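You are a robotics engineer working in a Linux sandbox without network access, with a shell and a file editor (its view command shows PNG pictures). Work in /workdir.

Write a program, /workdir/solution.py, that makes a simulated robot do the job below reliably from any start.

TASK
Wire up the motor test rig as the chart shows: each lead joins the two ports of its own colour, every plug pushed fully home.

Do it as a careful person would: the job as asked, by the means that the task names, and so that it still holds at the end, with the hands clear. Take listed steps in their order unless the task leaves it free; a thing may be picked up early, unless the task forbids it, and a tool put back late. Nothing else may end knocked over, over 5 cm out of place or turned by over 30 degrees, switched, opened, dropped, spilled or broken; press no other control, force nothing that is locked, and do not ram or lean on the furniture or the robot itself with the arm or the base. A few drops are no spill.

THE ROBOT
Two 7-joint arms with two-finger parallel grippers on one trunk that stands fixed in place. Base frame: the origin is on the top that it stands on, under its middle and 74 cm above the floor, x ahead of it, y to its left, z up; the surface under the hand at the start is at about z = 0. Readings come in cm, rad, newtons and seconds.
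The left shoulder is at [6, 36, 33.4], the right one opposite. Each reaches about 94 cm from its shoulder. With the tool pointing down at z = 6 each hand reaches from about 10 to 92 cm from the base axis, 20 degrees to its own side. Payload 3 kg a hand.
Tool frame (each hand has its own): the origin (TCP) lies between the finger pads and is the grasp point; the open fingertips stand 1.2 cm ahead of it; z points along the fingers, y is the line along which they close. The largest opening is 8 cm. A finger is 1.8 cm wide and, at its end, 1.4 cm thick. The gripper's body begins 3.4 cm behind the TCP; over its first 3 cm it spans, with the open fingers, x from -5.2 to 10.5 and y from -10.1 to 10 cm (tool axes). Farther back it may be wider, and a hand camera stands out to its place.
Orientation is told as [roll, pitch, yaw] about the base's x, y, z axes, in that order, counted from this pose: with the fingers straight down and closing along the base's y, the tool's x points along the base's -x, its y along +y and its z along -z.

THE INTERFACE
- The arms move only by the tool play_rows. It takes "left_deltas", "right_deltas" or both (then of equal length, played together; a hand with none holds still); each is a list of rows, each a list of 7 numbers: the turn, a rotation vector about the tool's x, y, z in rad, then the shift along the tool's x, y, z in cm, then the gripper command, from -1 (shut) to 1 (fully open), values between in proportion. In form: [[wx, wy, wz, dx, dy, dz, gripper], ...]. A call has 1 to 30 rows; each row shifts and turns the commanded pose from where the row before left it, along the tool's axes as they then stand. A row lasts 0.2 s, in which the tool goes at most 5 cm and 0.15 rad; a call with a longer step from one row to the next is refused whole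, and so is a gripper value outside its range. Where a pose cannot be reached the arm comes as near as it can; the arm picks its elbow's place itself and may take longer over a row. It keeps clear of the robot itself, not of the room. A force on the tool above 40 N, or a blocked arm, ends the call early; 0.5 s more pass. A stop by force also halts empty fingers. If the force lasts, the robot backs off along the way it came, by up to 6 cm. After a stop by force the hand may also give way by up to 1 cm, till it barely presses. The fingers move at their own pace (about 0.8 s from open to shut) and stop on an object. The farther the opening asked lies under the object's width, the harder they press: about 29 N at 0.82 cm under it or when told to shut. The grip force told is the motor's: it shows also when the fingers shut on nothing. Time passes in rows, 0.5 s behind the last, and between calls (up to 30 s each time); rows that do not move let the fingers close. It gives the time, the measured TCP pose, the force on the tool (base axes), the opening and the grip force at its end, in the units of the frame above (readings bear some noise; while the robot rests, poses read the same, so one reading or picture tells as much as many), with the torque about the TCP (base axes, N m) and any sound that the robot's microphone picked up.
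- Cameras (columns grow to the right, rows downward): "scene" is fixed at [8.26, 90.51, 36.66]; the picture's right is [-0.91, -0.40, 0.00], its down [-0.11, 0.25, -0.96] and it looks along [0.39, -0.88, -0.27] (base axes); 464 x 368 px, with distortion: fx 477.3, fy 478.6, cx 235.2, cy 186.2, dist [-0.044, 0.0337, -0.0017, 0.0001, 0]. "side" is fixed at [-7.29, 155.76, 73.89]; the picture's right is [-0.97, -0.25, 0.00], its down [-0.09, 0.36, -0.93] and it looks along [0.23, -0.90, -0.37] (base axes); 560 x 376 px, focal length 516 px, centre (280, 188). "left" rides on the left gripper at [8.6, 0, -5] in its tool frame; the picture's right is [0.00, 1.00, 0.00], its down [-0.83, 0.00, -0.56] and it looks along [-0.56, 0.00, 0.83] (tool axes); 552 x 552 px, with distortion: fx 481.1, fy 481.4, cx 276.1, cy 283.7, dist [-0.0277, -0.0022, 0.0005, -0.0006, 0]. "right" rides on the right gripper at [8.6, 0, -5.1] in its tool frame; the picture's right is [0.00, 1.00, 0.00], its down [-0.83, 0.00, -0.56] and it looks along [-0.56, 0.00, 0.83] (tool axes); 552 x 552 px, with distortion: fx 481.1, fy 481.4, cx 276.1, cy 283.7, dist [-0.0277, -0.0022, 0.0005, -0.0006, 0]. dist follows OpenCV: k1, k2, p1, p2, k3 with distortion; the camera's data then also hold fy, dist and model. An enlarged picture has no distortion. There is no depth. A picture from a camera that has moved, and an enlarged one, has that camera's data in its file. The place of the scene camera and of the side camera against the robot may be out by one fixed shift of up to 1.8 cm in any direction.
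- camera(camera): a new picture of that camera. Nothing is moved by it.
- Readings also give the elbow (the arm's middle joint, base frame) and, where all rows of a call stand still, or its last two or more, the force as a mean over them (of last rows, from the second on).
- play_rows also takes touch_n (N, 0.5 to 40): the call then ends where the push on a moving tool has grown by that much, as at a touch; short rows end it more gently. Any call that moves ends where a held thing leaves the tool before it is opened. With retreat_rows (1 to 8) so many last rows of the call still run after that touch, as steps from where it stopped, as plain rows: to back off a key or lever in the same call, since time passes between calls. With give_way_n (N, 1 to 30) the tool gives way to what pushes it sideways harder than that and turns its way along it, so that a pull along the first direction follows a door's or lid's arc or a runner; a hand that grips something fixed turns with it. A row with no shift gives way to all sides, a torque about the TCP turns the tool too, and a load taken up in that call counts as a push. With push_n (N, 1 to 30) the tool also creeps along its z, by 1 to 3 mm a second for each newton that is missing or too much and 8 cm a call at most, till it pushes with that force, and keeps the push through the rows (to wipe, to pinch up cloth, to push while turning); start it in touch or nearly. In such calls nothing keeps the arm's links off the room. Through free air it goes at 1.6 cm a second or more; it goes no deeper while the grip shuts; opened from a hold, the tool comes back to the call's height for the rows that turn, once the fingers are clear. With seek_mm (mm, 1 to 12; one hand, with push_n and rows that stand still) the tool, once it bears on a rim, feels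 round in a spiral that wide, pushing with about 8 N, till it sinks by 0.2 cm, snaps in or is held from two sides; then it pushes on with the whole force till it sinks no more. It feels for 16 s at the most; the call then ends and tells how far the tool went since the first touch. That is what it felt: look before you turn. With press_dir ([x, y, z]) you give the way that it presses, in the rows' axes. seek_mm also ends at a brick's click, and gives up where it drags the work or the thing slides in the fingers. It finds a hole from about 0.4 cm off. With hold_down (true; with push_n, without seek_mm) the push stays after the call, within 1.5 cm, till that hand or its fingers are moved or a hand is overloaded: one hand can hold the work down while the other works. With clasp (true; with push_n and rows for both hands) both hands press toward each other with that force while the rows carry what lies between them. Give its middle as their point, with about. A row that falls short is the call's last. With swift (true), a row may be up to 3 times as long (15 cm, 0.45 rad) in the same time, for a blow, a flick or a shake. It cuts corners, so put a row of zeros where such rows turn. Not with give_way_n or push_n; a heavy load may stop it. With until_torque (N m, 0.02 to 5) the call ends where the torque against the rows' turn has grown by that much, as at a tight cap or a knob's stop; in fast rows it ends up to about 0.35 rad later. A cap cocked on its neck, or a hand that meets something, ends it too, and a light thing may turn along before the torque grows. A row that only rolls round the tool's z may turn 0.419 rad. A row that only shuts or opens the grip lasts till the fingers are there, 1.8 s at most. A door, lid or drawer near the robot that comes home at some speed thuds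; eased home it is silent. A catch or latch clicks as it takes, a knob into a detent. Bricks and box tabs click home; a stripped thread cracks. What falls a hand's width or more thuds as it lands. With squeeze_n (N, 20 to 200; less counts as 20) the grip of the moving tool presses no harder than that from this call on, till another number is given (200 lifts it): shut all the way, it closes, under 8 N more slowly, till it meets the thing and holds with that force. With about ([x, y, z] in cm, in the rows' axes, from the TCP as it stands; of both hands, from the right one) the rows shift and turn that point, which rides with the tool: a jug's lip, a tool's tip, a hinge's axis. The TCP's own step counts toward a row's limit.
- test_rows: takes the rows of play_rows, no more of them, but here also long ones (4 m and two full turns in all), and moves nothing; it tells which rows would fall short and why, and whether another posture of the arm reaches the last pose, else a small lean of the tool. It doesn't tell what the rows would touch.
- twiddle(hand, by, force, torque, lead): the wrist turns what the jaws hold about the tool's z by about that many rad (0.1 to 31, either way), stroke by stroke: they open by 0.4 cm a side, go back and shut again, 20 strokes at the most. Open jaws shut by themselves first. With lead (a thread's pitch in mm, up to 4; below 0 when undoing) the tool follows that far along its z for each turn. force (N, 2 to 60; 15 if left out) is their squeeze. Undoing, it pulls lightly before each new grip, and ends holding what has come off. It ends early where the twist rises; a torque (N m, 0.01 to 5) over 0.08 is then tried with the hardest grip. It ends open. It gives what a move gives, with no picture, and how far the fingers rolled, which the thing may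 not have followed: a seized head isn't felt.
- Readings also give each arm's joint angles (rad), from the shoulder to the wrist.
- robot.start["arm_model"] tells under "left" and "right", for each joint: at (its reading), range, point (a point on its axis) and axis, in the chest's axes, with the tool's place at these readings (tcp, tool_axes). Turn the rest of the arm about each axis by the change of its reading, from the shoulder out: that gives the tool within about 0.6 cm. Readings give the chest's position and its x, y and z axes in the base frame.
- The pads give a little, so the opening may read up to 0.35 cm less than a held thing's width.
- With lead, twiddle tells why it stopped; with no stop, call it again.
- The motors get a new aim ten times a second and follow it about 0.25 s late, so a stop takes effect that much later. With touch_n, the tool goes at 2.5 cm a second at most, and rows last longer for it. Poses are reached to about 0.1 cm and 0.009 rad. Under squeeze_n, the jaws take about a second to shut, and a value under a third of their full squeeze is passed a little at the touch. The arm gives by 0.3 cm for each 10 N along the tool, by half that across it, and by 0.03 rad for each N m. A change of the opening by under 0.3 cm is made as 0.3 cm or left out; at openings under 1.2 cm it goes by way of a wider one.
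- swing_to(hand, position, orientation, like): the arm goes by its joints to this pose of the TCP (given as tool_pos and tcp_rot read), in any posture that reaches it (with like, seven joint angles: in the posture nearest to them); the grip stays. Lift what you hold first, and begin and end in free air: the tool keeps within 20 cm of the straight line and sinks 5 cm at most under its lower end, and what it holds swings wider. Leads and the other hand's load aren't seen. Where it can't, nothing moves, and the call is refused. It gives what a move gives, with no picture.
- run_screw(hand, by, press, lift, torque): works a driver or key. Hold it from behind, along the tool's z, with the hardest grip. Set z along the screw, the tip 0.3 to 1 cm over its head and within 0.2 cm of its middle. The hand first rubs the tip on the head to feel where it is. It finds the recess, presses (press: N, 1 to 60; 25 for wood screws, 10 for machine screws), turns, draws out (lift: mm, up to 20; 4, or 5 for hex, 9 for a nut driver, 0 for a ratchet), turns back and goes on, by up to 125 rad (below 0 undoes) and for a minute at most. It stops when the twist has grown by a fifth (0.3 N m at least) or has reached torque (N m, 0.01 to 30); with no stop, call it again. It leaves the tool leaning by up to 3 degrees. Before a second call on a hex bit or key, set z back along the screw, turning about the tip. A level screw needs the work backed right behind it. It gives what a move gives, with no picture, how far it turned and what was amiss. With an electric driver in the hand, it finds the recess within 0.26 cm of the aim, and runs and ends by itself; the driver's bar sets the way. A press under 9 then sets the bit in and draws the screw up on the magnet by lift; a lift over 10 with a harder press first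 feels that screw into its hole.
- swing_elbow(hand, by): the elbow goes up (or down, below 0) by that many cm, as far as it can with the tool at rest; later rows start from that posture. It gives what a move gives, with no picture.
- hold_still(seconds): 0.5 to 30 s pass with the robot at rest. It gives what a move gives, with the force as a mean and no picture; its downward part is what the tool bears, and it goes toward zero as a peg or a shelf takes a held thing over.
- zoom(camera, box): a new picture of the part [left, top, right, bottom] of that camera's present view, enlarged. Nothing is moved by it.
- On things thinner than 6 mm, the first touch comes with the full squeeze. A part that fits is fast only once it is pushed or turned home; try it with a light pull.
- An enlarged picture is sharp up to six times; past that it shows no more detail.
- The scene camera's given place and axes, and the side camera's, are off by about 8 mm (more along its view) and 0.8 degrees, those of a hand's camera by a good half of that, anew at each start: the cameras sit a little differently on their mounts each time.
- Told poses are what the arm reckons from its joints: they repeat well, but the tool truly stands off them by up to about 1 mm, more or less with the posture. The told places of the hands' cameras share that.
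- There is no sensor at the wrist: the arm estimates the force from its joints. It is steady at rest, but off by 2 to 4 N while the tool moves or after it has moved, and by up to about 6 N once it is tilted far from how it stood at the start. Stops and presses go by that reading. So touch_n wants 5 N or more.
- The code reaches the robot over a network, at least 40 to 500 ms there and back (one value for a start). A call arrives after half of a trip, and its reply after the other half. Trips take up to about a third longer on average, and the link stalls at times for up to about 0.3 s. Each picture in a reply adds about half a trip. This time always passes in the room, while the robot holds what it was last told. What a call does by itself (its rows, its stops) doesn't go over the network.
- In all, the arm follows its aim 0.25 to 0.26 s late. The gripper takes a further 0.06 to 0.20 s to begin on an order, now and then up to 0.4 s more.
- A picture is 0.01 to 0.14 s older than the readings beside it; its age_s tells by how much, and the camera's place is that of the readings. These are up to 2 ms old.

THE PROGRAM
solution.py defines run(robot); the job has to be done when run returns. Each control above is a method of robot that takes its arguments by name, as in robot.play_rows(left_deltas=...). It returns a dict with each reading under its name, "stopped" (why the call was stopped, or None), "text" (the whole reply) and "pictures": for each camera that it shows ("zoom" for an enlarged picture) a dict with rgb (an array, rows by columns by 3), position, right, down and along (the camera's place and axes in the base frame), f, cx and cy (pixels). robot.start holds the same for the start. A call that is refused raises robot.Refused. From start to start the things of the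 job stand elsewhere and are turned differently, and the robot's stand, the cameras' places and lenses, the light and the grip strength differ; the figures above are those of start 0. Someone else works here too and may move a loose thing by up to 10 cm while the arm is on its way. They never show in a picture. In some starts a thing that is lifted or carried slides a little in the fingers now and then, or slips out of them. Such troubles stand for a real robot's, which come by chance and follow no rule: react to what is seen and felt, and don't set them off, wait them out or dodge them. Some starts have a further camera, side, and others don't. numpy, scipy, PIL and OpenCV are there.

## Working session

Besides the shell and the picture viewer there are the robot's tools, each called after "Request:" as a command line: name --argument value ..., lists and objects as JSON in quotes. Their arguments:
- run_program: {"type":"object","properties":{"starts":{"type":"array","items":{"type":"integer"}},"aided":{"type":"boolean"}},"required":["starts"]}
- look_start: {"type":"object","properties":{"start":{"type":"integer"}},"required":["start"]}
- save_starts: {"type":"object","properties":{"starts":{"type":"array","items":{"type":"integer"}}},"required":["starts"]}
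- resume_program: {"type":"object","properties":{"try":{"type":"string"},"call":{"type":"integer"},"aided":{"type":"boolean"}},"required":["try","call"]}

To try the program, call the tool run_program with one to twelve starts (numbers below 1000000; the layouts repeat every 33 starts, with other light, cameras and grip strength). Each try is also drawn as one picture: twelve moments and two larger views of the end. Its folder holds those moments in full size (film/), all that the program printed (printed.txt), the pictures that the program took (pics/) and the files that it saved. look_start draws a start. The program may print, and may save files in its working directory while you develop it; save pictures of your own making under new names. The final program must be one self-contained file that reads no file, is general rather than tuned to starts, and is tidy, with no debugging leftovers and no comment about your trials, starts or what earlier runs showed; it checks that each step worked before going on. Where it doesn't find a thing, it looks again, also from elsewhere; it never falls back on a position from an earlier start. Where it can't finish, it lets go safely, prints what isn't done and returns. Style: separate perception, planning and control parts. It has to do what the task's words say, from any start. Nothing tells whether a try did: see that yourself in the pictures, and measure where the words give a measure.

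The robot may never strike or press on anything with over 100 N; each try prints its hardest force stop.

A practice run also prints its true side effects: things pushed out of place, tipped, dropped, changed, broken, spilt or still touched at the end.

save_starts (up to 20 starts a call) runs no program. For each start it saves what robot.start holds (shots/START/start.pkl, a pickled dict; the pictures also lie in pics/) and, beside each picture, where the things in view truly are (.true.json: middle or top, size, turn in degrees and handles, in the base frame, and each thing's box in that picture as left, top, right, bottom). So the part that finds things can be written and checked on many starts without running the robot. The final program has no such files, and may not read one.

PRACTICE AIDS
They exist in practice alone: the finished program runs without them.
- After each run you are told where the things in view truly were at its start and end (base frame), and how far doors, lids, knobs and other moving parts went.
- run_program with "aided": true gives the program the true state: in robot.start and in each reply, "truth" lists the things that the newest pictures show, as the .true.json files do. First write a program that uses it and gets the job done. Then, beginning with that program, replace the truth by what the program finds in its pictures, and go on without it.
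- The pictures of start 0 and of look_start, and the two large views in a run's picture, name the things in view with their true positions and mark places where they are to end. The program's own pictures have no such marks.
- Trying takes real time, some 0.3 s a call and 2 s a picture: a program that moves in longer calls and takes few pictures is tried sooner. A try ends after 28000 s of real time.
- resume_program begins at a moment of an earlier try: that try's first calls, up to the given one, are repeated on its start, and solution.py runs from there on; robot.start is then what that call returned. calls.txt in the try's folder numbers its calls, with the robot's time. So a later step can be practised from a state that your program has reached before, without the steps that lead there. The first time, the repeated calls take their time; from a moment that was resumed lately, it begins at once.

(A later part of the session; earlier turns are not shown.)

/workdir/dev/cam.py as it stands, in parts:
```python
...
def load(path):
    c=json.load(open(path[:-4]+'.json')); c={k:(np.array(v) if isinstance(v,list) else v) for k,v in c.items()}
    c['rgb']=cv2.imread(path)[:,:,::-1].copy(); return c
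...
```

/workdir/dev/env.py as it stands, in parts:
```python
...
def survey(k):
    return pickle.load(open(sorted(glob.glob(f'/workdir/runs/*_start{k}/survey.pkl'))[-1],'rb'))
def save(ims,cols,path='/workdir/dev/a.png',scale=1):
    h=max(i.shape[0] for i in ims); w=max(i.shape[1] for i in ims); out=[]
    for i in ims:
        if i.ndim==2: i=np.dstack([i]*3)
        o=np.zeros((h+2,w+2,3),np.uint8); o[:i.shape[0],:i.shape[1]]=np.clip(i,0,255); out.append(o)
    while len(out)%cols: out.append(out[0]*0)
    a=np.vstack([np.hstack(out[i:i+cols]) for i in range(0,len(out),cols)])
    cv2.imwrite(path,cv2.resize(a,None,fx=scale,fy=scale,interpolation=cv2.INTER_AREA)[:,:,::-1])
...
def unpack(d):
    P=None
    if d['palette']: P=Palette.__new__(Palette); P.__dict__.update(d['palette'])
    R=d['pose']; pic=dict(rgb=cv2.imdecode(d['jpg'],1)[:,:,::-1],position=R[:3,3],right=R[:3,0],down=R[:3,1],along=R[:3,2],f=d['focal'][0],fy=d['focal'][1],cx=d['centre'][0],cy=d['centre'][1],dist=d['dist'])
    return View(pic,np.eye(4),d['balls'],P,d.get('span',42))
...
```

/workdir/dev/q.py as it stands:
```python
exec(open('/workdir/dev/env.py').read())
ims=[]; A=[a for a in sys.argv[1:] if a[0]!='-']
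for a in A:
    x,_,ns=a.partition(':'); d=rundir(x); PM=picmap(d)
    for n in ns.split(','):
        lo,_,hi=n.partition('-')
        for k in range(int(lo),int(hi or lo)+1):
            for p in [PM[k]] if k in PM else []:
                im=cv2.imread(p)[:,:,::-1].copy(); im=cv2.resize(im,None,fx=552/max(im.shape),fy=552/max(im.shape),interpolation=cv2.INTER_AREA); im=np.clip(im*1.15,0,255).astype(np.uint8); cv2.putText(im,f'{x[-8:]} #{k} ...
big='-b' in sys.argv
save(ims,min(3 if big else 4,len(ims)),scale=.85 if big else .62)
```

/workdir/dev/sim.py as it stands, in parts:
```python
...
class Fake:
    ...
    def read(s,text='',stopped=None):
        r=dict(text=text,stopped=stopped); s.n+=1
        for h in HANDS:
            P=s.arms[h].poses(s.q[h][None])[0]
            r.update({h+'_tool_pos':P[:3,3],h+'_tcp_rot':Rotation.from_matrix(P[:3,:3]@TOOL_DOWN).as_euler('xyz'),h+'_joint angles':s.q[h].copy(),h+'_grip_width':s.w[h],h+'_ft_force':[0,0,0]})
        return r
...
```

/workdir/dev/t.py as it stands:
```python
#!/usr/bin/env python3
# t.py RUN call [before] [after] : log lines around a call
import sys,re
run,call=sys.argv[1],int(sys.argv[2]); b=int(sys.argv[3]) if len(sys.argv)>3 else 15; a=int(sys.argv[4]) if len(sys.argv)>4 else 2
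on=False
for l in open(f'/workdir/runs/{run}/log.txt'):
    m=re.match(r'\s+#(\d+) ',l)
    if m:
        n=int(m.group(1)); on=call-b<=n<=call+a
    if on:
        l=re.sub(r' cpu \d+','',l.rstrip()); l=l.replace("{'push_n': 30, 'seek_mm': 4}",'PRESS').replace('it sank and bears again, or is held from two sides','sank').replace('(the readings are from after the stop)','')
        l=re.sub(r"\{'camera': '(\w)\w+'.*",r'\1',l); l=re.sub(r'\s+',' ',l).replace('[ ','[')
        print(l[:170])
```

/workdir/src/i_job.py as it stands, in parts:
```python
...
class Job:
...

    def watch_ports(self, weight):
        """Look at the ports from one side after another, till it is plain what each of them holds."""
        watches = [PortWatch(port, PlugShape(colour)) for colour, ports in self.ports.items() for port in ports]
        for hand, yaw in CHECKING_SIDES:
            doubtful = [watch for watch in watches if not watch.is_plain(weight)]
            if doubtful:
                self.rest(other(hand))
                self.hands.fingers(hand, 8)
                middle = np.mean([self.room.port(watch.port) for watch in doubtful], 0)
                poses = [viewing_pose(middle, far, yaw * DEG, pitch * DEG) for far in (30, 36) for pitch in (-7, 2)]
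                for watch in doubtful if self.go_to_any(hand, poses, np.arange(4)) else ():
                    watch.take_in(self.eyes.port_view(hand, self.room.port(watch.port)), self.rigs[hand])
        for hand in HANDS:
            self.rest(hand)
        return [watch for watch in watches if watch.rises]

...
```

Request:
run_program --starts '[125,126,127,128,129,130,131,132,133,134,135,136]' --aided true

```text
start 125: the program ran to its end; ended at 1669 s after 1031 calls; force stops 0; side effects: none; picture: runs/091_start125/film.png
truly, at the start (base frame, cm): red lead middle [45.2, 33.6, 0.3]; red plug middle [44.6, 25.7, 0.6], turned -166.0 degrees; red plug middle [48.9, 26.6, 0.6], turned -166.0 degrees; black lead middle [35.3, 30.0, 0.3]; black plug middle [31.7, 22.9, 0.6], turned 171.0 degrees; black plug middle [36.0, 22.1, 0.6], turned 172.0 degrees; blue lead middle [40.2, -24.1, 0.3]; blue plug middle [40.0, -16.2, 0.6], turned 168.0 degrees; blue plug middle [44.2, -17.2, 0.6], turned 167.0 degrees; yellow lead middle [32.0, -26.3, 0.3]; yellow plug middle [31.8, -18.3, 0.6], turned 167.0 degrees; yellow plug middle [36.1, -19.4, 0.6], turned 167.0 degrees; orange lead middle [21.5, -18.4, 0.3]; orange plug middle [16.1, -12.6, 0.6], turned -152.0 degrees; orange plug middle [20.0, -10.6, 0.6], turned -152.0 degrees; white lead middle [19.7, 25.2, 0.3]
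truly, at the end (base frame, cm): red lead middle [35.4, 12.2, 7.9]; red plug middle [29.2, 13.1, 4.0], turned -90.0 degrees; red plug middle [36.2, 6.9, 3.7], turned 54.0 degrees; black lead middle [35.0, 13.2, 7.6]; black plug middle [29.2, 15.5, 4.0], turned 163.0 degrees; black plug middle [39.8, 6.9, 3.7], turned 137.0 degrees; blue lead middle [43.8, -1.2, 7.4]; blue plug middle [40.5, -5.6, 3.7], turned -72.0 degrees; blue plug middle [40.5, 0.3, 3.7], turned 134.0 degrees; yellow lead middle [39.6, -4.3, 9.7]; yellow plug middle [37.7, 0.3, 3.7], turned -158.0 degrees; yellow plug middle [37.7, -5.6, 3.7], turned 90.0 degrees; orange lead middle [37.4, -4.2, 9.2]; orange plug middle [34.9, 0.3, 3.7], turned -179.0 degrees; orange plug middle [34.9, -5.6, 3.7], turned 90.0 degrees; white lead middle [29.6, 3.9, 4.2]
12 [] #718 black: plug does not look home / #797 black: left arm was stopped (stopped in row 5 (left hand): a / #903 G / #967 white: a plug stands 0.13 cm high

start 126: the program ran to its end; ended at 1471 s after 889 calls; force stops 0; side effects: none; picture: runs/091_start126/film.png
truly, at the start (base frame, cm): red lead middle [39.4, 31.8, 0.3]; red plug middle [40.6, 23.9, 0.6], turned -149.0 degrees; red plug middle [44.6, 25.9, 0.6], turned -157.0 degrees; black lead middle [37.2, 33.8, 0.4]; black plug middle [31.6, 28.0, 0.6], turned -39.0 degrees; black plug middle [35.6, 26.0, 0.6], turned -3.0 degrees; blue lead middle [39.2, -23.3, 0.5]; blue plug middle [39.4, -15.6, 0.6], turned 161.0 degrees; blue plug middle [43.7, -16.4, 0.6], turned 161.0 degrees; yellow lead middle [34.4, -27.2, 0.4]; yellow plug middle [30.6, -20.1, 0.6], turned -160.0 degrees; yellow plug middle [34.1, -19.6, 0.6], turned 112.0 degrees;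 orange lead middle [24.4, -10.4, 0.5]; orange plug middle [18.7, -4.9, 0.6], turned -145.0 degrees; orange plug middle [22.5, -2.7, 0.6], turned -147.0 degrees; white lead middle [21.9, 22.2, 0.3]
truly, at the end (base frame, cm): red lead middle [35.0, 11.2, 8.3]; red plug middle [29.2, 13.1, 4.0], turned -90.0 degrees; red plug middle [36.2, 6.9, 3.8], turned 63.0 degrees; black lead middle [36.2, 12.3, 6.6]; black plug middle [29.2, 15.5, 4.0], turned -105.0 degrees; black plug middle [39.8, 6.9, 3.7], turned 64.0 degrees; blue lead middle [43.9, -2.3, 8.3]; blue plug middle [40.5, -5.6, 3.7], turned -46.0 degrees; blue plug middle [40.5, 0.3, 3.7], turned 122.0 degrees; yellow lead middle [39.9, -2.8, 9.3]; yellow plug middle [37.7, -5.6, 3.7], turned -44.0 degrees; yellow plug middle [37.7, 0.3, 3.7], turned 110.0 degrees; orange lead middle [34.1, -2.5, 5.3]; orange plug middle [34.9, -5.6, 3.7], turned 46.0 degrees; orange plug middle [34.9, 0.3, 3.7], turned 90.0 degrees; white lead middle [31.2, 6.4, 7.7]
12 [] #225 yellow: something is in fingers' way / #289 yellow: NG / #827 G

start 127: the program ran to its end; ended at 1935 s after 1053 calls; force stops 2, the hardest at 40 N; side effects: none; picture: runs/091_start127/film.png
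truly, at the start (base frame, cm): red lead middle [40.9, 32.2, 0.3]; red plug middle [39.1, 24.5, 0.6], turned -175.0 degrees; red plug middle [43.5, 24.7, 0.6], turned -175.0 degrees; black lead middle [33.2, 32.0, 0.3]; black plug middle [31.2, 24.2, 0.6], turned -177.0 degrees; black plug middle [35.6, 24.4, 0.6], turned -176.0 degrees; blue lead middle [41.8, -22.9, 0.3]; blue plug middle [42.7, -14.9, 0.6], turned 160.0 degrees; blue plug middle [46.7, -16.6, 0.6], turned 159.0 degrees; yellow lead middle [33.3, -28.2, 0.3]; yellow plug middle [33.5, -20.3, 0.6], turned 164.0 degrees; orange lead middle [20.0, -16.6, 0.3]; orange plug middle [16.9, -9.2, 0.6], turned -172.0 degrees; orange plug middle [21.3, -8.7, 0.6], turned -172.0 degrees; white lead middle [21.7, 34.1, 0.3]; white plug middle [18.5, 27.1, 0.6], turned -137.0 degrees
truly, at the end (base frame, cm): red lead middle [34.1, 9.5, 9.9]; red plug middle [29.2, 13.1, 4.0], turned -102.0 degrees; red plug middle [36.2, 6.9, 3.7], turned 46.0 degrees; black lead middle [33.1, 9.5, 8.5]; black plug middle [39.8, 6.9, 3.7], turned 92.0 degrees; black plug middle [29.2, 15.5, 4.0], turned 0.0 degrees; blue lead middle [41.1, -1.1, 6.5]; blue plug middle [40.5, 0.3, 3.7], turned -105.0 degrees; blue plug middle [40.5, -5.6, 3.8], turned 118.0 degrees; yellow lead middle [39.6, -3.7, 9.6]; yellow plug middle [37.7, 0.3, 3.7], turned -179.0 degrees; yellow plug middle [37.7, -5.6, 3.7], turned 47.0 degrees; orange lead middle [36.9, -2.2, 10.6]; orange plug middle [34.9, -5.6, 3.7], turned -58.0 degrees; orange plug middle [34.9, 0.3, 3.7], turned 166.0 degrees; white lead middle [31.5, 1.8, 6.1]
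12 [] #120 blue: something is in fingers' way / #178 blue: something is in fingers' way / #245 G / #250 G / #258 blue: NG / #717 red: right hand did not get there (stopped in row 6 (right h

start 128: the program ran to its end; ended at 1554 s after 950 calls; force stops 0; side effects: none; picture: runs/091_start128/film.png
truly, at the start (base frame, cm): red lead middle [42.9, 25.3, 0.3]; red plug middle [44.0, 17.4, 0.6], turned -154.0 degrees; red plug middle [48.1, 19.2, 0.6], turned -154.0 degrees; black lead middle [36.7, 31.3, 0.3]; black plug middle [34.4, 23.6, 0.6], turned -179.0 degrees; black plug middle [38.8, 23.6, 0.6], turned -178.0 degrees; blue lead middle [53.5, -19.7, 0.3]; blue plug middle [47.3, -14.7, 0.6], turned -143.0 degrees; blue plug middle [50.9, -12.2, 0.6], turned -144.0 degrees; yellow lead middle [37.1, -22.3, 0.3]; yellow plug middle [34.8, -14.7, 0.6], turned -177.0 degrees; yellow plug middle [39.2, -14.6, 0.6], turned -177.0 degrees; orange lead middle [30.8, -24.9, 0.3]; orange plug middle [24.7, -19.8, 0.6], turned -144.0 degrees; orange plug middle [28.3, -17.3, 0.6], turned -144.0 degrees; white lead middle [24.2, 31.5, 0.3]
truly, at the end (base frame, cm): red lead middle [34.1, 10.7, 8.7]; red plug middle [36.2, 6.9, 3.7], turned -74.0 degrees; red plug middle [29.2, 13.1, 4.0], turned -15.0 degrees; black lead middle [34.1, 10.1, 8.6]; black plug middle [39.8, 6.9, 3.7], turned 16.0 degrees; black plug middle [29.2, 15.5, 4.0], turned 17.0 degrees; blue lead middle [43.7, -1.2, 8.7]; blue plug middle [40.5, -5.6, 3.7], turned -89.0 degrees; blue plug middle [40.5, 0.3, 3.7], turned 136.0 degrees; yellow lead middle [40.7, -2.8, 8.6]; yellow plug middle [37.7, 0.3, 3.7], turned -75.0 degrees; yellow plug middle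 [37.7, -5.6, 3.7], turned 151.0 degrees; orange lead middle [34.4, -2.4, 5.4]; orange plug middle [34.9, -5.6, 3.7], turned 44.0 degrees; orange plug middle [34.9, 0.3, 3.7], turned 107.0 degrees; white lead middle [29.5, 5.5, 8.3]
12 [] #410 white: NG / #584 red: grasp missed / #645 red: NG

start 129: the program ran to its end; ended at 1403 s after 792 calls; force stops 0; side effects: none; picture: runs/091_start129/film.png
truly, at the start (base frame, cm): red lead middle [45.9, 28.4, 0.3]; red plug middle [41.0, 22.2, 0.6], turned 160.0 degrees; red plug middle [45.0, 20.5, 0.6], turned 160.0 degrees; black lead middle [32.3, 32.5, 0.3]; black plug middle [31.8, 24.5, 0.6], turned -167.0 degrees; black plug middle [36.1, 25.4, 0.6], turned -166.0 degrees; blue lead middle [42.7, -23.9, 0.3]; blue plug middle [39.5, -16.6, 0.6], turned -170.0 degrees; blue plug middle [43.8, -16.0, 0.6], turned -171.0 degrees; yellow lead middle [34.3, -23.5, 0.3]; yellow plug middle [31.4, -16.1, 0.6], turned -173.0 degrees; yellow plug middle [35.8, -15.7, 0.6], turned -173.0 degrees; orange lead middle [21.2, -24.2, 0.3]; orange plug middle [20.4, -16.3, 0.6], turned 172.0 degrees; orange plug middle [24.7, -17.0, 0.6], turned 172.0 degrees; white lead middle [23.3, 19.4, 0.3]
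truly, at the end (base frame, cm): red lead middle [34.5, 11.9, 8.3]; red plug middle [29.2, 13.1, 4.1], turned -90.0 degrees; red plug middle [36.2, 6.9, 3.7], turned 150.0 degrees; black lead middle [34.0, 10.5, 6.2]; black plug middle [39.8, 6.9, 3.7], turned 38.0 degrees; black plug middle [29.2, 15.5, 4.0], turned 2.0 degrees; blue lead middle [43.4, -2.4, 9.9]; blue plug middle [40.5, -5.6, 3.7], turned -89.0 degrees; blue plug middle [40.5, 0.3, 3.7], turned 120.0 degrees; yellow lead middle [39.2, 0.0, 6.3]; yellow plug middle [37.7, -5.6, 3.7], turned 43.0 degrees; yellow plug middle [37.7, 0.3, 3.7], turned 121.0 degrees; orange lead middle [37.8, -3.0, 9.2]; orange plug middle [34.9, 0.3, 3.7], turned -178.0 degrees; orange plug middle [34.9, -5.6, 3.7], turned 76.0 degrees; white lead middle [31.3, 0.5, 8.4]
12 [] #680 G

start 130: the program ran to its end; ended at 1298 s after 787 calls; force stops 0; side effects: none; picture: runs/091_start130/film.png
truly, at the start (base frame, cm): red lead middle [40.0, 28.2, 0.3]; red plug middle [38.9, 20.3, 0.6], turned -128.0 degrees; red plug middle [43.2, 20.9, 0.6], turned -170.0 degrees; black lead middle [33.8, 34.9, 0.3]; black plug middle [32.6, 27.1, 0.6], turned -172.0 degrees; black plug middle [36.9, 27.6, 0.6], turned 8.0 degrees; blue lead middle [38.9, -29.8, 0.3]; blue plug middle [39.0, -21.9, 0.6], turned 165.0 degrees; blue plug middle [43.2, -23.1, 0.6], turned 165.0 degrees; yellow lead middle [33.4, -26.4, 0.3]; yellow plug middle [31.1, -18.8, 0.6], turned -178.0 degrees; yellow plug middle [35.5, -18.7, 0.6], turned -178.0 degrees; orange lead middle [12.0, -18.1, 0.3]; orange plug middle [11.0, -10.3, 0.6], turned 173.0 degrees; orange plug middle [15.3, -10.9, 0.6], turned 173.0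 degrees; white lead middle [23.8, 29.0, 0.3]
truly, at the end (base frame, cm): red lead middle [34.3, 11.1, 9.3]; red plug middle [29.2, 13.1, 4.0], turned -89.0 degrees; red plug middle [36.2, 6.9, 3.7], turned 59.0 degrees; black lead middle [34.9, 11.6, 10.1]; black plug middle [39.8, 6.9, 3.7], turned 15.0 degrees; black plug middle [29.2, 15.5, 4.0], turned 122.0 degrees; blue lead middle [43.5, -2.9, 9.1]; blue plug middle [40.5, 0.3, 3.7], turned -180.0 degrees; blue plug middle [40.5, -5.6, 3.7], turned 121.0 degrees; yellow lead middle [40.1, -1.2, 9.3]; yellow plug middle [37.7, -5.6, 3.7], turned -46.0 degrees; yellow plug middle [37.7, 0.3, 3.7], turned 178.0 degrees; orange lead middle [32.0, -2.5, 9.1]; orange plug middle [34.9, 0.3, 3.7], turned 12.0 degrees; orange plug middle [34.9, -5.6, 3.7], turned 45.0 degrees; white lead middle [29.7, 0.0, 8.9]
12 []

start 131: the program ran to its end; ended at 1420 s after 851 calls; force stops 0; side effects: none; picture: runs/091_start131/film.png
truly, at the start (base frame, cm): red lead middle [42.2, 28.4, 0.3]; red plug middle [40.3, 20.7, 0.6], turned -175.0 degrees; red plug middle [44.7, 20.9, 0.6], turned -175.0 degrees; black lead middle [36.1, 34.7, 0.3]; black plug middle [33.8, 27.0, 0.6], turned -179.0 degrees; black plug middle [38.2, 27.0, 0.6], turned -178.0 degrees; blue lead middle [44.4, -25.9, 0.3]; blue plug middle [41.6, -18.5, 0.6], turned -173.0 degrees; blue plug middle [46.0, -18.1, 0.6], turned -174.0 degrees; yellow lead middle [32.2, -23.0, 0.3]; yellow plug middle [32.7, -15.1, 0.6], turned 162.0 degrees; yellow plug middle [36.8, -16.5, 0.6], turned 162.0 degrees; orange lead middle [23.0, -28.0, 0.3]; orange plug middle [19.1, -21.0, 0.6], turned -165.0 degrees; orange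 plug middle [23.4, -20.0, 0.6], turned -165.0 degrees; white lead middle [28.4, 28.5, 0.3]
truly, at the end (base frame, cm): red lead middle [34.3, 11.6, 6.2]; red plug middle [29.2, 13.1, 4.0], turned -89.0 degrees; red plug middle [36.2, 6.9, 3.7], turned 151.0 degrees; black lead middle [35.2, 13.7, 7.3]; black plug middle [29.2, 15.5, 4.0], turned 166.0 degrees; black plug middle [39.8, 6.9, 3.7], turned 121.0 degrees; blue lead middle [43.4, -2.6, 9.9]; blue plug middle [40.5, -5.6, 3.7], turned -92.0 degrees; blue plug middle [40.5, 0.3, 3.7], turned 121.0 degrees; yellow lead middle [38.7, -4.9, 8.5]; yellow plug middle [37.7, 0.3, 3.7], turned 180.0 degrees; yellow plug middle [37.7, -5.6, 3.7], turned 92.0 degrees; orange lead middle [37.0, -3.1, 8.4]; orange plug middle [34.9, 0.3, 3.7], turned 151.0 degrees; orange plug middle [34.9, -5.6, 3.7], turned 90.0 degrees; white lead middle [30.7, 6.3, 6.8]
12 [] #328 G / #769 black: plug does not look home

start 132: the program ran to its end; ended at 2050 s after 1040 calls; force stops 1, the hardest at 40 N; side effects: none; picture: runs/091_start132/film.png
truly, at the start (base frame, cm): red lead middle [49.9, 33.1, 0.3]; red plug middle [45.2, 26.7, 0.6], turned 162.0 degrees; red plug middle [49.4, 25.2, 0.6], turned 162.0 degrees; black lead middle [37.0, 29.0, 0.3]; black plug middle [32.7, 22.3, 0.6], turned 165.0 degrees; black plug middle [37.0, 21.1, 0.6], turned 166.0 degrees; blue lead middle [42.1, -22.9, 0.3]; blue plug middle [39.3, -15.4, 0.6], turned -174.0 degrees; blue plug middle [43.7, -15.0, 0.6], turned -174.0 degrees; yellow lead middle [35.0, -25.2, 0.3]; yellow plug middle [30.8, -18.5, 0.6], turned -162.0 degrees; yellow plug middle [35.0, -17.2, 0.6], turned -162.0 degrees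; orange lead middle [27.0, -19.9, 0.3]; orange plug middle [20.5, -15.2, 0.6], turned -140.0 degrees; orange plug middle [24.0, -12.5, 0.6], turned -141.0 degrees; white lead middle [23.7, 34.5, 0.3]
truly, at the end (base frame, cm): red lead middle [34.5, 11.6, 7.4]; red plug middle [36.2, 6.9, 3.7], turned 15.0 degrees; red plug middle [29.2, 13.1, 4.0], turned 119.0 degrees; black lead middle [35.8, 12.4, 7.3]; black plug middle [39.8, 6.9, 3.7], turned 16.0 degrees; black plug middle [29.2, 15.5, 4.0], turned 0.0 degrees; blue lead middle [43.7, -2.3, 9.5]; blue plug middle [40.5, -5.6, 3.7], turned -90.0 degrees; blue plug middle [40.5, 0.3, 3.7], turned 120.0 degrees; yellow lead middle [39.9, -4.3, 9.2]; yellow plug middle [37.7, 0.3, 3.7], turned -135.0 degrees; yellow plug middle [37.7, -5.6, 3.8], turned 95.0 degrees; orange lead middle [35.9, 0.3, 5.7]; orange plug middle [34.9, -5.6, 3.7], turned -60.0 degrees; orange plug middle [34.9, 0.3, 3.7], turned 105.0 degrees; white lead middle [31.4, 0.4, 7.8]
12 [] #323 G / #652 red: plug sits badly in fingers / #730 red: NG / #867 black: plug does not look home / #960 black: plug does not look home

start 133: the program ran to its end; ended at 1776 s after 1104 calls; force stops 2, the hardest at 41 N; side effects: none; picture: runs/091_start133/film.png
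truly, at the start (base frame, cm): red lead middle [42.9, 31.4, 0.3]; red plug middle [40.0, 24.0, 0.6], turned 177.0 degrees; red plug middle [44.4, 23.6, 0.6], turned 177.0 degrees; black lead middle [33.9, 35.1, 0.3]; black plug middle [31.3, 27.6, 0.6], turned 178.0 degrees; black plug middle [35.7, 27.4, 0.6], turned 179.0 degrees; blue lead middle [46.0, -26.4, 0.3]; blue plug middle [40.6, -20.5, 0.6], turned -151.0 degrees; blue plug middle [44.6, -18.6, 0.6], turned -152.0 degrees; yellow lead middle [34.2, -24.7, 0.3]; yellow plug middle [31.9, -17.0, 0.6], turned -178.0 degrees; yellow plug middle [36.3, -17.0, 0.6], turned -178.0 degrees; orange lead middle [13.0, -16.0, 0.3]; orange plug middle [14.7, -8.3, 0.6], turned 153.0 degrees; orange plug middle [18.6, -10.4, 0.6], turned 153.0 degrees; white lead middle [10.3, 18.0, 0.3]
truly, at the end (base frame, cm): red lead middle [30.2, 7.5, 7.2]; red plug middle [29.2, 13.1, 4.0], turned 179.0 degrees; red plug middle [36.2, 6.9, 3.7], turned -176.0 degrees; black lead middle [35.1, 12.0, 9.4]; black plug middle [39.8, 6.9, 3.7], turned -16.0 degrees; black plug middle [29.2, 15.5, 4.0], turned 135.0 degrees; blue lead middle [43.4, -2.6, 9.3]; blue plug middle [40.5, -5.6, 3.7], turned 28.0 degrees; blue plug middle [40.5, 0.3, 3.7], turned 149.0 degrees; yellow lead middle [40.3, -1.2, 9.1]; yellow plug middle [37.7, -5.6, 3.7], turned -88.0 degrees; yellow plug middle [37.7, 0.3, 3.7], turned 133.0 degrees; orange lead middle [36.8, -4.1, 8.7]; orange plug middle [34.9, 0.3, 3.7], turned 61.0 degrees; orange plug middle [34.9, -5.6, 3.7], turned -180.0 degrees; white lead middle [30.7, 0.4, 7.2]
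12 [] #90 blue: plug sits badly in fingers / #442 orange: plug does not look home / #729 G / #734 G / #739 G / #743 G / #747 G / #789 red: a plug is out of its port again / #820 red: NG / #854 red: a plug stands 0.17 cm high / #973 black: plug does not look home

start 134: the program ran to its end; ended at 1721 s after 982 calls; force stops 0; side effects: none; picture: runs/091_start134/film.png
truly, at the start (base frame, cm): red lead middle [49.3, 29.7, 0.3]; red plug middle [44.3, 23.5, 0.6], turned 159.0 degrees; red plug middle [48.4, 21.8, 0.6], turned 159.0 degrees; black lead middle [32.0, 28.4, 0.3]; black plug middle [32.6, 20.4, 0.6], turned -158.0 degrees; black plug middle [36.7, 21.9, 0.6], turned -158.0 degrees; blue lead middle [40.9, -22.2, 0.3]; blue plug middle [39.3, -14.4, 0.6], turned 178.0 degrees; blue plug middle [43.7, -14.7, 0.6], turned 177.0 degrees; yellow lead middle [31.9, -27.1, 0.3]; yellow plug middle [32.7, -19.2, 0.6], turned 160.0 degrees; yellow plug middle [36.8, -20.8, 0.6], turned 160.0 degrees; orange lead middle [8.2, -18.5, 0.3]; orange plug middle [11.0, -11.1, 0.6], turned 145.0 degrees; orange plug middle [14.5, -13.7, 0.6], turned 145.0 degrees; white lead middle [24.3, 33.9, 0.3]
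truly, at the end (base frame, cm): red lead middle [34.4, 11.0, 8.7]; red plug middle [29.2, 13.1, 4.0], turned -117.0 degrees; red plug middle [36.2, 6.9, 3.7], turned 152.0 degrees; black lead middle [34.2, 11.3, 6.8]; black plug middle [39.8, 6.9, 3.7], turned 60.0 degrees; black plug middle [29.2, 15.5, 4.0], turned 16.0 degrees; blue lead middle [43.7, -1.1, 7.9]; blue plug middle [40.5, -5.6, 3.7], turned -48.0 degrees; blue plug middle [40.5, 0.3, 3.7], turned 133.0 degrees; yellow lead middle [39.6, -1.6, 9.1]; yellow plug middle [37.7, 0.3, 3.7], turned 136.0 degrees; yellow plug middle [37.7, -5.6, 3.7], turned 45.0 degrees; orange lead middle [37.3, -4.2, 9.2]; orange plug middle [34.9, 0.3, 3.7], turned -137.0 degrees; orange plug middle [34.9, -5.6, 3.7], turned 76.0 degrees; white lead middle [29.4, 2.2, 4.9]
12 [] #462 white: something is in fingers' way / #506 white: a plug stands 0.32 cm high / #523 white: plug does not look home / #564 white: there is no way to port / #614 white: a plug stands 0.43 cm high

start 135: the program ran to its end; ended at 2445 s after 1458 calls; force stops 1, the hardest at 40 N; side effects: none; picture: runs/091_start135/film.png
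truly, at the start (base frame, cm): red lead middle [41.1, 31.4, 0.3]; red plug middle [39.1, 23.7, 0.6], turned -176.0 degrees; red plug middle [43.5, 23.8, 0.6], turned -176.0 degrees; black lead middle [33.2, 30.4, 0.3]; black plug middle [31.4, 22.6, 0.6], turned -175.0 degrees; black plug middle [35.8, 22.8, 0.6], turned -174.0 degrees; blue lead middle [41.5, -28.4, 0.3]; blue plug middle [39.9, -20.6, 0.6], turned 178.0 degrees; blue plug middle [44.3, -20.9, 0.6], turned 177.0 degrees; yellow lead middle [33.5, -26.2, 0.3]; yellow plug middle [31.2, -18.6, 0.6], turned -177.0 degrees; yellow plug middle [35.6, -18.5, 0.6], turned -177.0 degrees; orange lead middle [20.8, -21.4, 0.3]; orange plug middle [21.2, -13.4, 0.6], turned 163.0 degrees; orange plug middle [25.3, -14.8, 0.6], turned 163.0 degrees; white lead middle [25.7, 34.6, 0.3]
truly, at the end (base frame, cm): red lead middle [33.5, 10.0, 8.6]; red plug middle [29.2, 13.1, 4.0], turned -59.0 degrees; red plug middle [36.2, 6.9, 3.7], turned 154.0 degrees; black lead middle [34.0, 10.8, 9.9]; black plug middle [29.2, 15.5, 4.0], turned 165.0 degrees; black plug middle [39.8, 6.9, 3.7], turned 105.0 degrees; blue lead middle [43.4, -2.5, 8.7]; blue plug middle [40.5, -5.6, 3.7], turned -45.0 degrees; blue plug middle [40.5, 0.3, 3.7], turned -179.0 degrees; yellow lead middle [38.8, 0.2, 5.7]; yellow plug middle [37.7, -5.6, 3.7], turned -44.0 degrees; yellow plug middle [37.7, 0.3, 3.7], turned 91.0 degrees; orange lead middle [34.1, -2.1, 4.7]; orange plug middle [34.9, -5.6, 3.7], turned 45.0 degrees; orange plug middle [34.9, 0.3, 3.7], turned 89.0 degrees; white lead middle [28.9, 2.1, 6.3]
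12 [] #203 G / #462 white: left hand did not get there (stopped in row 8 (left h / #469 G / #473 G / #487 G / #630 white: a plug is out of its port again / #652 white: grasp missed / #723 white: NG / #774 red: something is in fingers' way / #836 red: something is in fingers' way / #919 red: NG / #1294 white: plug does not look home / #1389 white: a plug stands 0.20 cm high

start 136: the program ran to its end; ended at 1891 s after 1118 calls; force stops 1, the hardest at 40 N; side effects: none; picture: runs/091_start136/film.png
truly, at the start (base frame, cm): red lead middle [39.4, 29.5, 0.3]; red plug middle [40.5, 21.6, 0.6], turned -153.0 degrees; red plug middle [44.5, 23.4, 0.6], turned -153.0 degrees; black lead middle [31.4, 32.9, 0.3]; black plug middle [29.5, 25.1, 0.6], turned -176.0 degrees; black plug middle [33.9, 25.3, 0.6], turned -175.0 degrees; blue lead middle [55.3, -20.5, 0.3]; blue plug middle [50.1, -14.4, 0.6], turned -154.0 degrees; blue plug middle [54.1, -12.6, 0.6], turned -154.0 degrees; yellow lead middle [39.1, -27.3, 0.3]; yellow plug middle [33.7, -21.5, 0.6], turned -152.0 degrees; yellow plug middle [37.6, -19.5, 0.6], turned -152.0 degrees; orange lead middle [22.4, -19.0, 0.3]; orange plug middle [18.3, -12.2, 0.6], turned -163.0 degrees; orange plug middle [22.6, -11.1, 0.6], turned -163.0 degrees; white lead middle [18.7, 20.8, 0.3]
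truly, at the end (base frame, cm): red lead middle [35.6, 10.0, 5.7]; red plug middle [29.2, 13.1, 4.0], turned -85.0 degrees; red plug middle [36.2, 6.9, 3.7], turned 61.0 degrees; black lead middle [36.1, 12.9, 6.5]; black plug middle [39.8, 6.9, 3.7], turned 31.0 degrees; black plug middle [29.2, 15.5, 4.0], turned 134.0 degrees; blue lead middle [43.6, -3.3, 9.0]; blue plug middle [40.5, -5.6, 3.7], turned 59.0 degrees; blue plug middle [40.5, 0.3, 3.7], turned 104.0 degrees; yellow lead middle [40.2, -0.5, 7.8]; yellow plug middle [37.7, -5.6, 3.7], turned -46.0 degrees; yellow plug middle [37.7, 0.3, 3.7], turned 134.0 degrees; orange lead middle [37.6, -1.9, 9.4]; orange plug middle [34.9, -5.6, 3.7], turned -2.0 degrees; orange plug middle [34.9, 0.3, 3.7], turned 152.0 degrees; white lead middle [31.5, 3.0, 5.2]
12 [] #121 blue: right hand did not get there (stopped in row 6 (right  / #163 blue: right hand did not get there (stopped in row 6 (right  / #933 black: plug does not look home / #968 black: a plug stands 0.37 cm high / #987 black: plug does not look home / #1041 black: a plug stands 0.33 cm high
```

```bash
cd /workdir; cat dev/zz.py | head -30; python3 dev/zz.py $(for k in 125 126 127 128 129 130 131 132 133 134 135 136; do echo -n "091_start$k:8,9 "; done) | cut -c1-200 | tail -30
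```

```text
exec(open('/workdir/dev/env.py').read())
ims=[]
for a in sys.argv[1:]:
    r,_,ps=a.partition(':')
    Z=pickle.load(open(rundir(r)+'/zooms.pkl','rb'))
    for p in map(int,ps.split(',')):
        for q,z in Z:
            if q==p:
                im=np.clip(cv2.resize(unpack(z).image,(300,300),interpolation=cv2.INTER_AREA)*1.3,0,255).astype(np.uint8); cv2.putText(im,f'{r[-2:]} p{p}',(3,16),0,.55,(255,255,255),1); ims.append(im)
save(ims,min(6,len(ims)),scale=.85)
```

```bash
cd /workdir && cat > dev/zl.py <<'EOF'
exec(open('/workdir/dev/env.py').read())
# last heavy-weight zoom of given ports for each run in a glob
ims=[]
for d in sorted(glob.glob('/workdir/runs/'+sys.argv[1])):
    Z=pickle.load(open(d+'/zooms.pkl','rb'))
    for p in map(int,sys.argv[2].split(',')):
        L=[z for q,z in Z if q==p and z['who']=='watch_ports'][-2:]
        z=max(L,key=lambda z:z['weight'])
        im=np.clip(cv2.resize(unpack(z).image,(300,300),interpolation=cv2.INTER_AREA)*1.3,0,255).astype(np.uint8); cv2.putText(im,f'{d[-3:]} p{p} {z["rise"]:.2f}',(3,16),0,.55,(255,0,255),1); ims.append(im)
save(ims,6,scale=.8)
EOF
python3 dev/zl.py '091*' 8,9
```

```text
(no output)
```

View /workdir/dev/a.png

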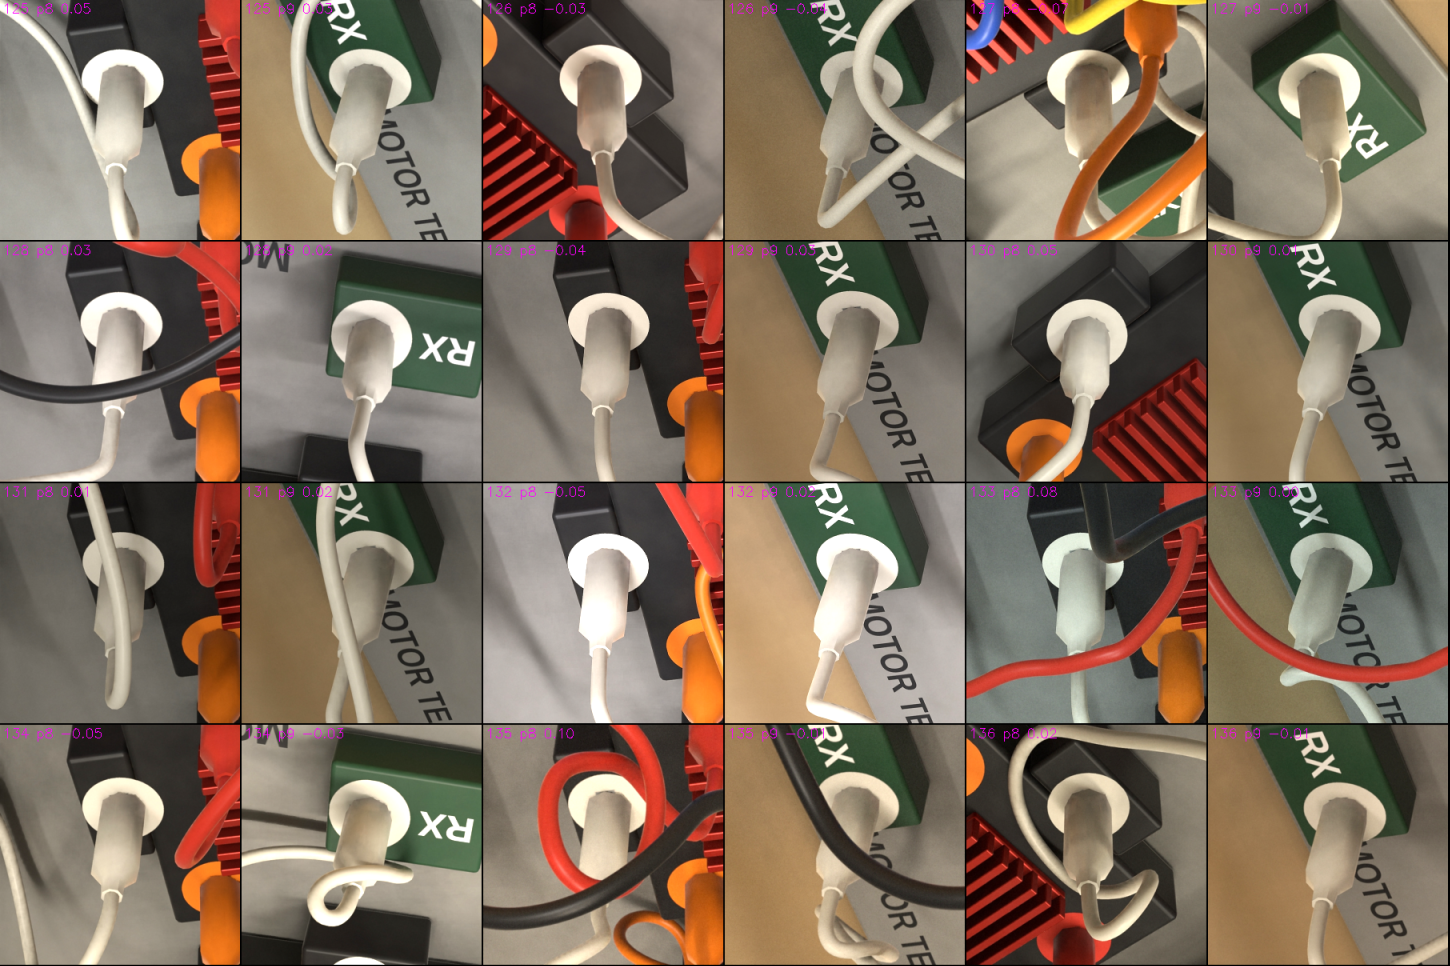

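```bash
cd /workdir && cat dev/fs.py | head -20; python3 dev/fs.py '091*' 2>&1 | cut -c1-260 | head -30; echo; grep -h "TROUBLE" runs/091_start125/log.txt runs/091_start127/log.txt runs/091_start136/log.txt | cut -c1-250
```

```text
# fs.py GLOB : force stops with their step
import re,glob,sys
for d in sorted(glob.glob('/workdir/runs/'+sys.argv[1])):
    step='';prev=''
    for l in open(d+'/log.txt'):
        if l.startswith('>'): step=re.sub(r' cpu.*','',l[2:].strip())
        elif l.lstrip().startswith('#') and 'limit at' in l:
            print(d[-2:],step[:28],re.sub(r'\s+',' ',re.sub(r'the force on the tool passed its limit at|\(the readings.*| t\d+','',l.strip()))[:110])
27 twist_home right #500 play r [34.96 -5.75 5.91] [ 0 -5 122] w 0.99 F [-0. 1. 0.] {'push_n': 24, 'give_way_n': 2} 40 N 
27 choose_pick black>11 #889 play l [35.62 23.16 1.31] [ 0 0 -88] w 1.98 F [-2. -1. -2.] {'touch_n': 12} 40 N 
32 twist_home left #639 play l [36.33 7.6 4. ] [ 0 -2 59] w 1.04 F [-1. -1. 4.] {'push_n': 25} 40 N 
33 regrip right . #728 play r [34.18 5.49 8.73] [ 2 3 61] w 5.38 F [-2. 9. -6.] 41 N 
33 pinch_up red>7 . . #801 play l [40.17 8.67 3.95] [ 0 0 -100] w 1.04 F [-3. -2. 4.] 40 N 
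35 choose_pick blue>3 #115 play r [28.62 -2.6 1.84] [ 0 -9 28] w 2.01 F [ 1. 0. -0.] {'touch_n': 12} 40 N 
36 twist_home left #920 play l [39.92 7.03 5.47] [ 0 0 47] w 1.05 F [ 0. -1. 2.] {'push_n': 25} 40 N 

TROUBLE black lead: the plug does not look home
TROUBLE black lead: the left arm was stopped (stopped in row 5 (left hand): the arm was blocked (arm near the robot's body); the commanded pose is now the measured one)
TROUBLE white lead: a plug stands 0.13 cm high
TROUBLE blue lead: something is in the fingers' way
TROUBLE blue lead: something is in the fingers' way
TROUBLE blue lead: no plug can be taken where it lies
TROUBLE red lead: the right hand did not get there (stopped in row 6 (right hand): the held thing left the tool; the commanded pose is now the measured one)
TROUBLE blue lead: the right hand did not get there (stopped in row 6 (right hand): the held thing left the tool; the commanded pose is now the measured one)
TROUBLE blue lead: the right hand did not get there (stopped in row 6 (right hand): the held thing left the tool; the commanded pose is now the measured one)
TROUBLE black lead: the plug does not look home
TROUBLE black lead: a plug stands 0.37 cm high
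TROUBLE black lead: the plug does not look home
TROUBLE black lead: a plug stands 0.33 cm high
```

```bash
cd /workdir && python3 dev/t.py 091_start133 729 22 40 | cut -c1-190
```

```text
 #707 t1193 swin r [29.89 14.72 13.8 ] [28 40 -2] w 1.09 F [-0. 5. 1.]
 #708 t1195 swin r [34.14 9.48 12.05] [13 18 38] w 1.09 F [-1. 2. 1.]
 #709 t1196 swin r [36.29 7.24 10.49] [0 5 60] w 1.09 F [-2. 1. -0.]
> push_pin_home right red>7 . False
 #710 t1197 play r [36.12 6.83 9.27] [0 4 60] w 1.09 F [-1. 1. 1.]
> measure_hold right .
 #711 zoom r
 fit 60 hold red tip [-0.29 -0.03 4.39] tilt [-4. -1.] abs 0 moved [0.02 0.01 0.18] [0.02 -0.02] roll 0 fit 0.67
 #712 zoom r
 disc [0.04 0.02 0. ]
 #713 t1199 play r [36.02 6.95 7.51] [0 4 60] w 1.09 F [-0. 1. 0.]
 #714 t1207 play r [36.33 6.88 6.06] [1 4 61] w 1.07 F [-3. 2. 0.] {'push_n': 10, 'seek_mm': 4} sank
> twist_home right
 #715 t1209 play r [36.32 7.06 5.94] [1 3 61] w 1.06 F [-4. -1. 25.] {'push_n': 24, 'give_way_n': 2}
 #716 t1213 play r [36.28 7.02 5.18] [1 3 60] w 1.02 F [-1. -2. 25.] {'push_n': 25} heard: snap
> leave_plug right red>7
 #717 t1215 play r [36.27 6.98 5.18] [1 3 60] w 1.02 F [2. 0. 5.] {'push_n': 5, 'give_way_n': 2}
> regrip right .
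 #718 t1217 play r [36.26 6.99 5.18] [1 3 60] w 1.73 F [1. 0. 0.]
 #719 t1218 play r [36.13 6.92 5.3 ] [1 3 60] w 1.73 F [1. 2. 0.]
 #720 t1219 play r [36.12 6.92 5.28] [1 3 60] w 1.02 F [1. 1. 0.]
 #721 t1221 play r [36.17 6.92 5.27] [1 3 60] w 1.02 F [0. 0. 19.] {'push_n': 20, 'give_way_n': 2}
 #722 t1223 play r [36.16 6.91 5.27] [1 3 60] w 1.02 F [3. 2. 5.] {'push_n': 5, 'give_way_n': 2}
 #723 t1225 play r [36.15 6.92 5.27] [1 3 60] w 1.71 F [0. 2. -0.]
 #724 t1226 play r [36.12 6.92 7.16] [1 3 61] w 1.73 F [-0. 1. -2.]
 #725 zoom r
 port 7 [-0.02 1.5 0.14] [np.float64(0.0)]
 #726 t1227 play r [36.06 6.85 8.35] [1 3 61] w 1.7 F [-2. 0. -8.]
 #727 t1230 play r [35.87 6.91 8. ] [1 3 61] w 5.36 F [-5. 3. -4.]
 #728 t1232 play r [34.18 5.49 8.73] [2 3 61] w 5.38 F [-2. 9. -6.] the force on the tool passed its limit at 41 N 
 #729 t1234 play r [34.18 5.6 8.63] [1 3 61] w 5.38 F [-1. 6. -5.] {'touch_n': 5} the force on the tool changed by as much as was asked
 GUARD [-5.2 3.5 4.5]
 #730 camera r
 #731 t1235 play r [35.98 6.69 8.25] [1 4 61] w 5.38 F [-4. 2. -4.]
 #732 t1237 play r [36.13 6.68 8.47] [1 4 61] w 1.73 F [-0. 2. -1.]
 #733 t1238 play r [36.03 6.81 9.13] [1 3 61] w 1.71 F [-2. 2. -7.]
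 #734 t1242 play r [36.32 7.41 15.41] [1 4 61] w 1.66 F [-3. 4. -3.] {'touch_n': 5} the force on the tool changed by as much as was asked heard: pop
 GUARD [-2.3 5. 3. ]
 #735 camera r
 #736 t1244 play r [36.19 6.65 8.46] [1 3 61] w 1.73 F [0. 2. -0.]
 #737 t1245 play r [36.18 6.65 8.46] [1 3 61] w 3.49 F [-0. 2. -0.]
 #738 t1246 play r [37.56 9.54 9.25] [1 3 61] w 3.5 F [-1. 1. -2.]
 #739 t1250 play r [37.7 9.91 15.16] [1 3 60] w 3.46 F [-4. 2. -2.] {'touch_n': 5} the force on the tool changed by as much as was asked
 GUARD [-0.4 4.2 2.5]
 #740 camera r
 #741 t1252 play r [36.26 6.66 8.42] [1 4 61] w 3.5 F [-2. 3. -1.]
 #742 t1254 play r [33.49 8.32 9.43] [1 3 61] w 3.52 F [0. 1. -1.]
 #743 t1258 play r [33.86 8.86 17.8 ] [1 4 61] w 3.49 F [-1. 2. -2.] {'touch_n': 5} the force on the tool changed by as much as was asked
 GUARD [-1.9 1.9 2. ]
 #744 camera r
 #745 t1262 play r [36.14 6.82 8.48] [1 4 61] w 3.5 F [-2. 3. 0.]
 #746 t1263 play r [38.47 5.46 9.24] [1 4 61] w 3.46 F [-6. 6. -3.]
 #747 t1266 play r [38.97 5.67 14.67] [1 3 61] w 3.47 F [-3. 4. -2.] {'touch_n': 5} the force on the tool changed by as much as was asked
 GUARD [-2.1 4.5 1.9]
 #748 camera r
 #749 t1269 play r [36.29 6.7 8.4 ] [1 3 60] w 3.52 F [-0. 0. -1.]
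 #750 t1270 play r [34.62 4.31 9.62] [1 3 61] w 3.52 F [0. 1. -1.]
 #751 t1277 play r [35.47 4.92 24.38] [1 4 61] w 3.52 F [-1. 2. -1.] {'touch_n': 5}
 #752 t1278 play r [35.47 4.92 24.37] [1 4 61] w 6.02 F [-1. 3. -1.]
 #753 t1280 swin r [41.14 -30.18 41.53] [1 0 84] w 6.02 F [-0. 1. -1.]
 #754 t1282 swin r [37.03 -37. 43.98] [0 0 90] w 6.02 F [1. 2. -1.]
> check_ports
> watch_ports .
 #755 t1283 play l [37.06 36.97 44.02] [0 0 -90] w 7.98 F [-1. -1. -0.]
 #756 t1285 swin l [36.93 16.85 30.81] [-1 1 -59] w 7.98 F [-2. -2. 0.]
 #757 t1287 swin l [29.29 7.51 22.72] [0 2 -40] w 7.98 F [-2. -1. 2.]
 #758 zoom l
 port 0 [-0.01 1.5 0.16] [np.float64(0.0)]
 #759 zoom l
 port 3 [-0.03 1.5 0.22] [np.float64(0.0)]
 #760 zoom l
 port 1 [-0.01 0.9 0.1 ] [np.float64(0.0)]
 #761 zoom l
 port 4 [-0.02 1.5 0.2 ] [np.float64(0.0)]
 #762 zoom l
 port 2 [-0.01 1.5 0.19] [np.float64(0.0)]
 #763 zoom l
 port 5 [-0.07 0.7 0.07] [np.float64(0.0)]
 #764 zoom l
 port 9 [-0.04 1.5 0.11] []
 #765 zoom l
 port 8 [0.06 1.5 0.17] []
 #766 zoom l
 port 10 [0.31 1.5 0.07] [np.float64(0.1)]
 #767 zoom l
 #768 zoom l
 port 11 [1.06 -0.5 0. ] []
 #769 zoom l
```

```bash
cd /workdir && python3 dev/q.py 091_start133:711,725,730,735,740,744 | tail -3; python3 dev/t.py 091_start125 797 12 8 | cut -c1-220
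```

```text
 #785 swing_to REFUSED it found no way there; nothing moved
 #786 t1351 play l [33.61 24. 13.88] [8 22 -115] w 0.98 F [1. 1. 3.]
 #787 swing_to REFUSED it found no way there; nothing moved
 #788 t1357 play l [39.38 24.05 5.16] [10 21 -118] w 0.98 F [1. -1. 1.]
 #789 swing_to REFUSED it found no way there; nothing moved
 #790 t1363 play l [34.34 25.35 7.47] [-2 24 -120] w 0.98 F [1. 0. 2.]
 #791 t1366 swin l [34.6 28.16 8.38] [-3 21 -144] w 0.98 F [-0. -0. 2.]
 #792 swing_to REFUSED it found no way there; nothing moved
 #793 t1372 play l [33.68 29.17 8.39] [-24 16 -152] w 0.98 F [2. 1. 2.] left hand out of reach, approached as far as the arm can: row 26 (row 26: joint 5, 6 at its end (1
 #794 t1374 swin l [34.3 29.38 9.54] [1 7 -149] w 0.98 F [-1. 0. 2.]
 #795 t1375 swin l [34.9 29.46 10.47] [10 9 -142] w 0.98 F [-0. -0. 1.]
 #796 swing_to REFUSED it found no way there; nothing moved
 #797 t1377 play l [35.67 28.8 10.1 ] [10 11 -140] w 0.98 F [-2. -1. 2.] the arm was blocked (arm near the robot's body)
TROUBLE black lead: the left arm was stopped (stopped in row 5 (left hand): the arm was blocked (arm near the robot's body); the commanded pose is now the measured one)
 SNAP recover
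 #798 camera l
 #799 camera r
 #800 zoom s
> recover
> set_down right
> set_down left
 #801 t1378 play l [34.77 26.26 10.18] [10 11 -140] w 0.98 F [1. -0. 2.]
 #802 swing_to REFUSED it found no way there; nothing moved
 #803 t1385 play l [36.86 23.08 7.66] [7 6 -129] w 0.98 F [3. 1. 1.]
 #804 swing_to REFUSED it found no way there; nothing moved
 #805 t1391 play l [36.82 23.76 7.93] [2 15 -121] w 0.98 F [-0. -2. 2.]
```

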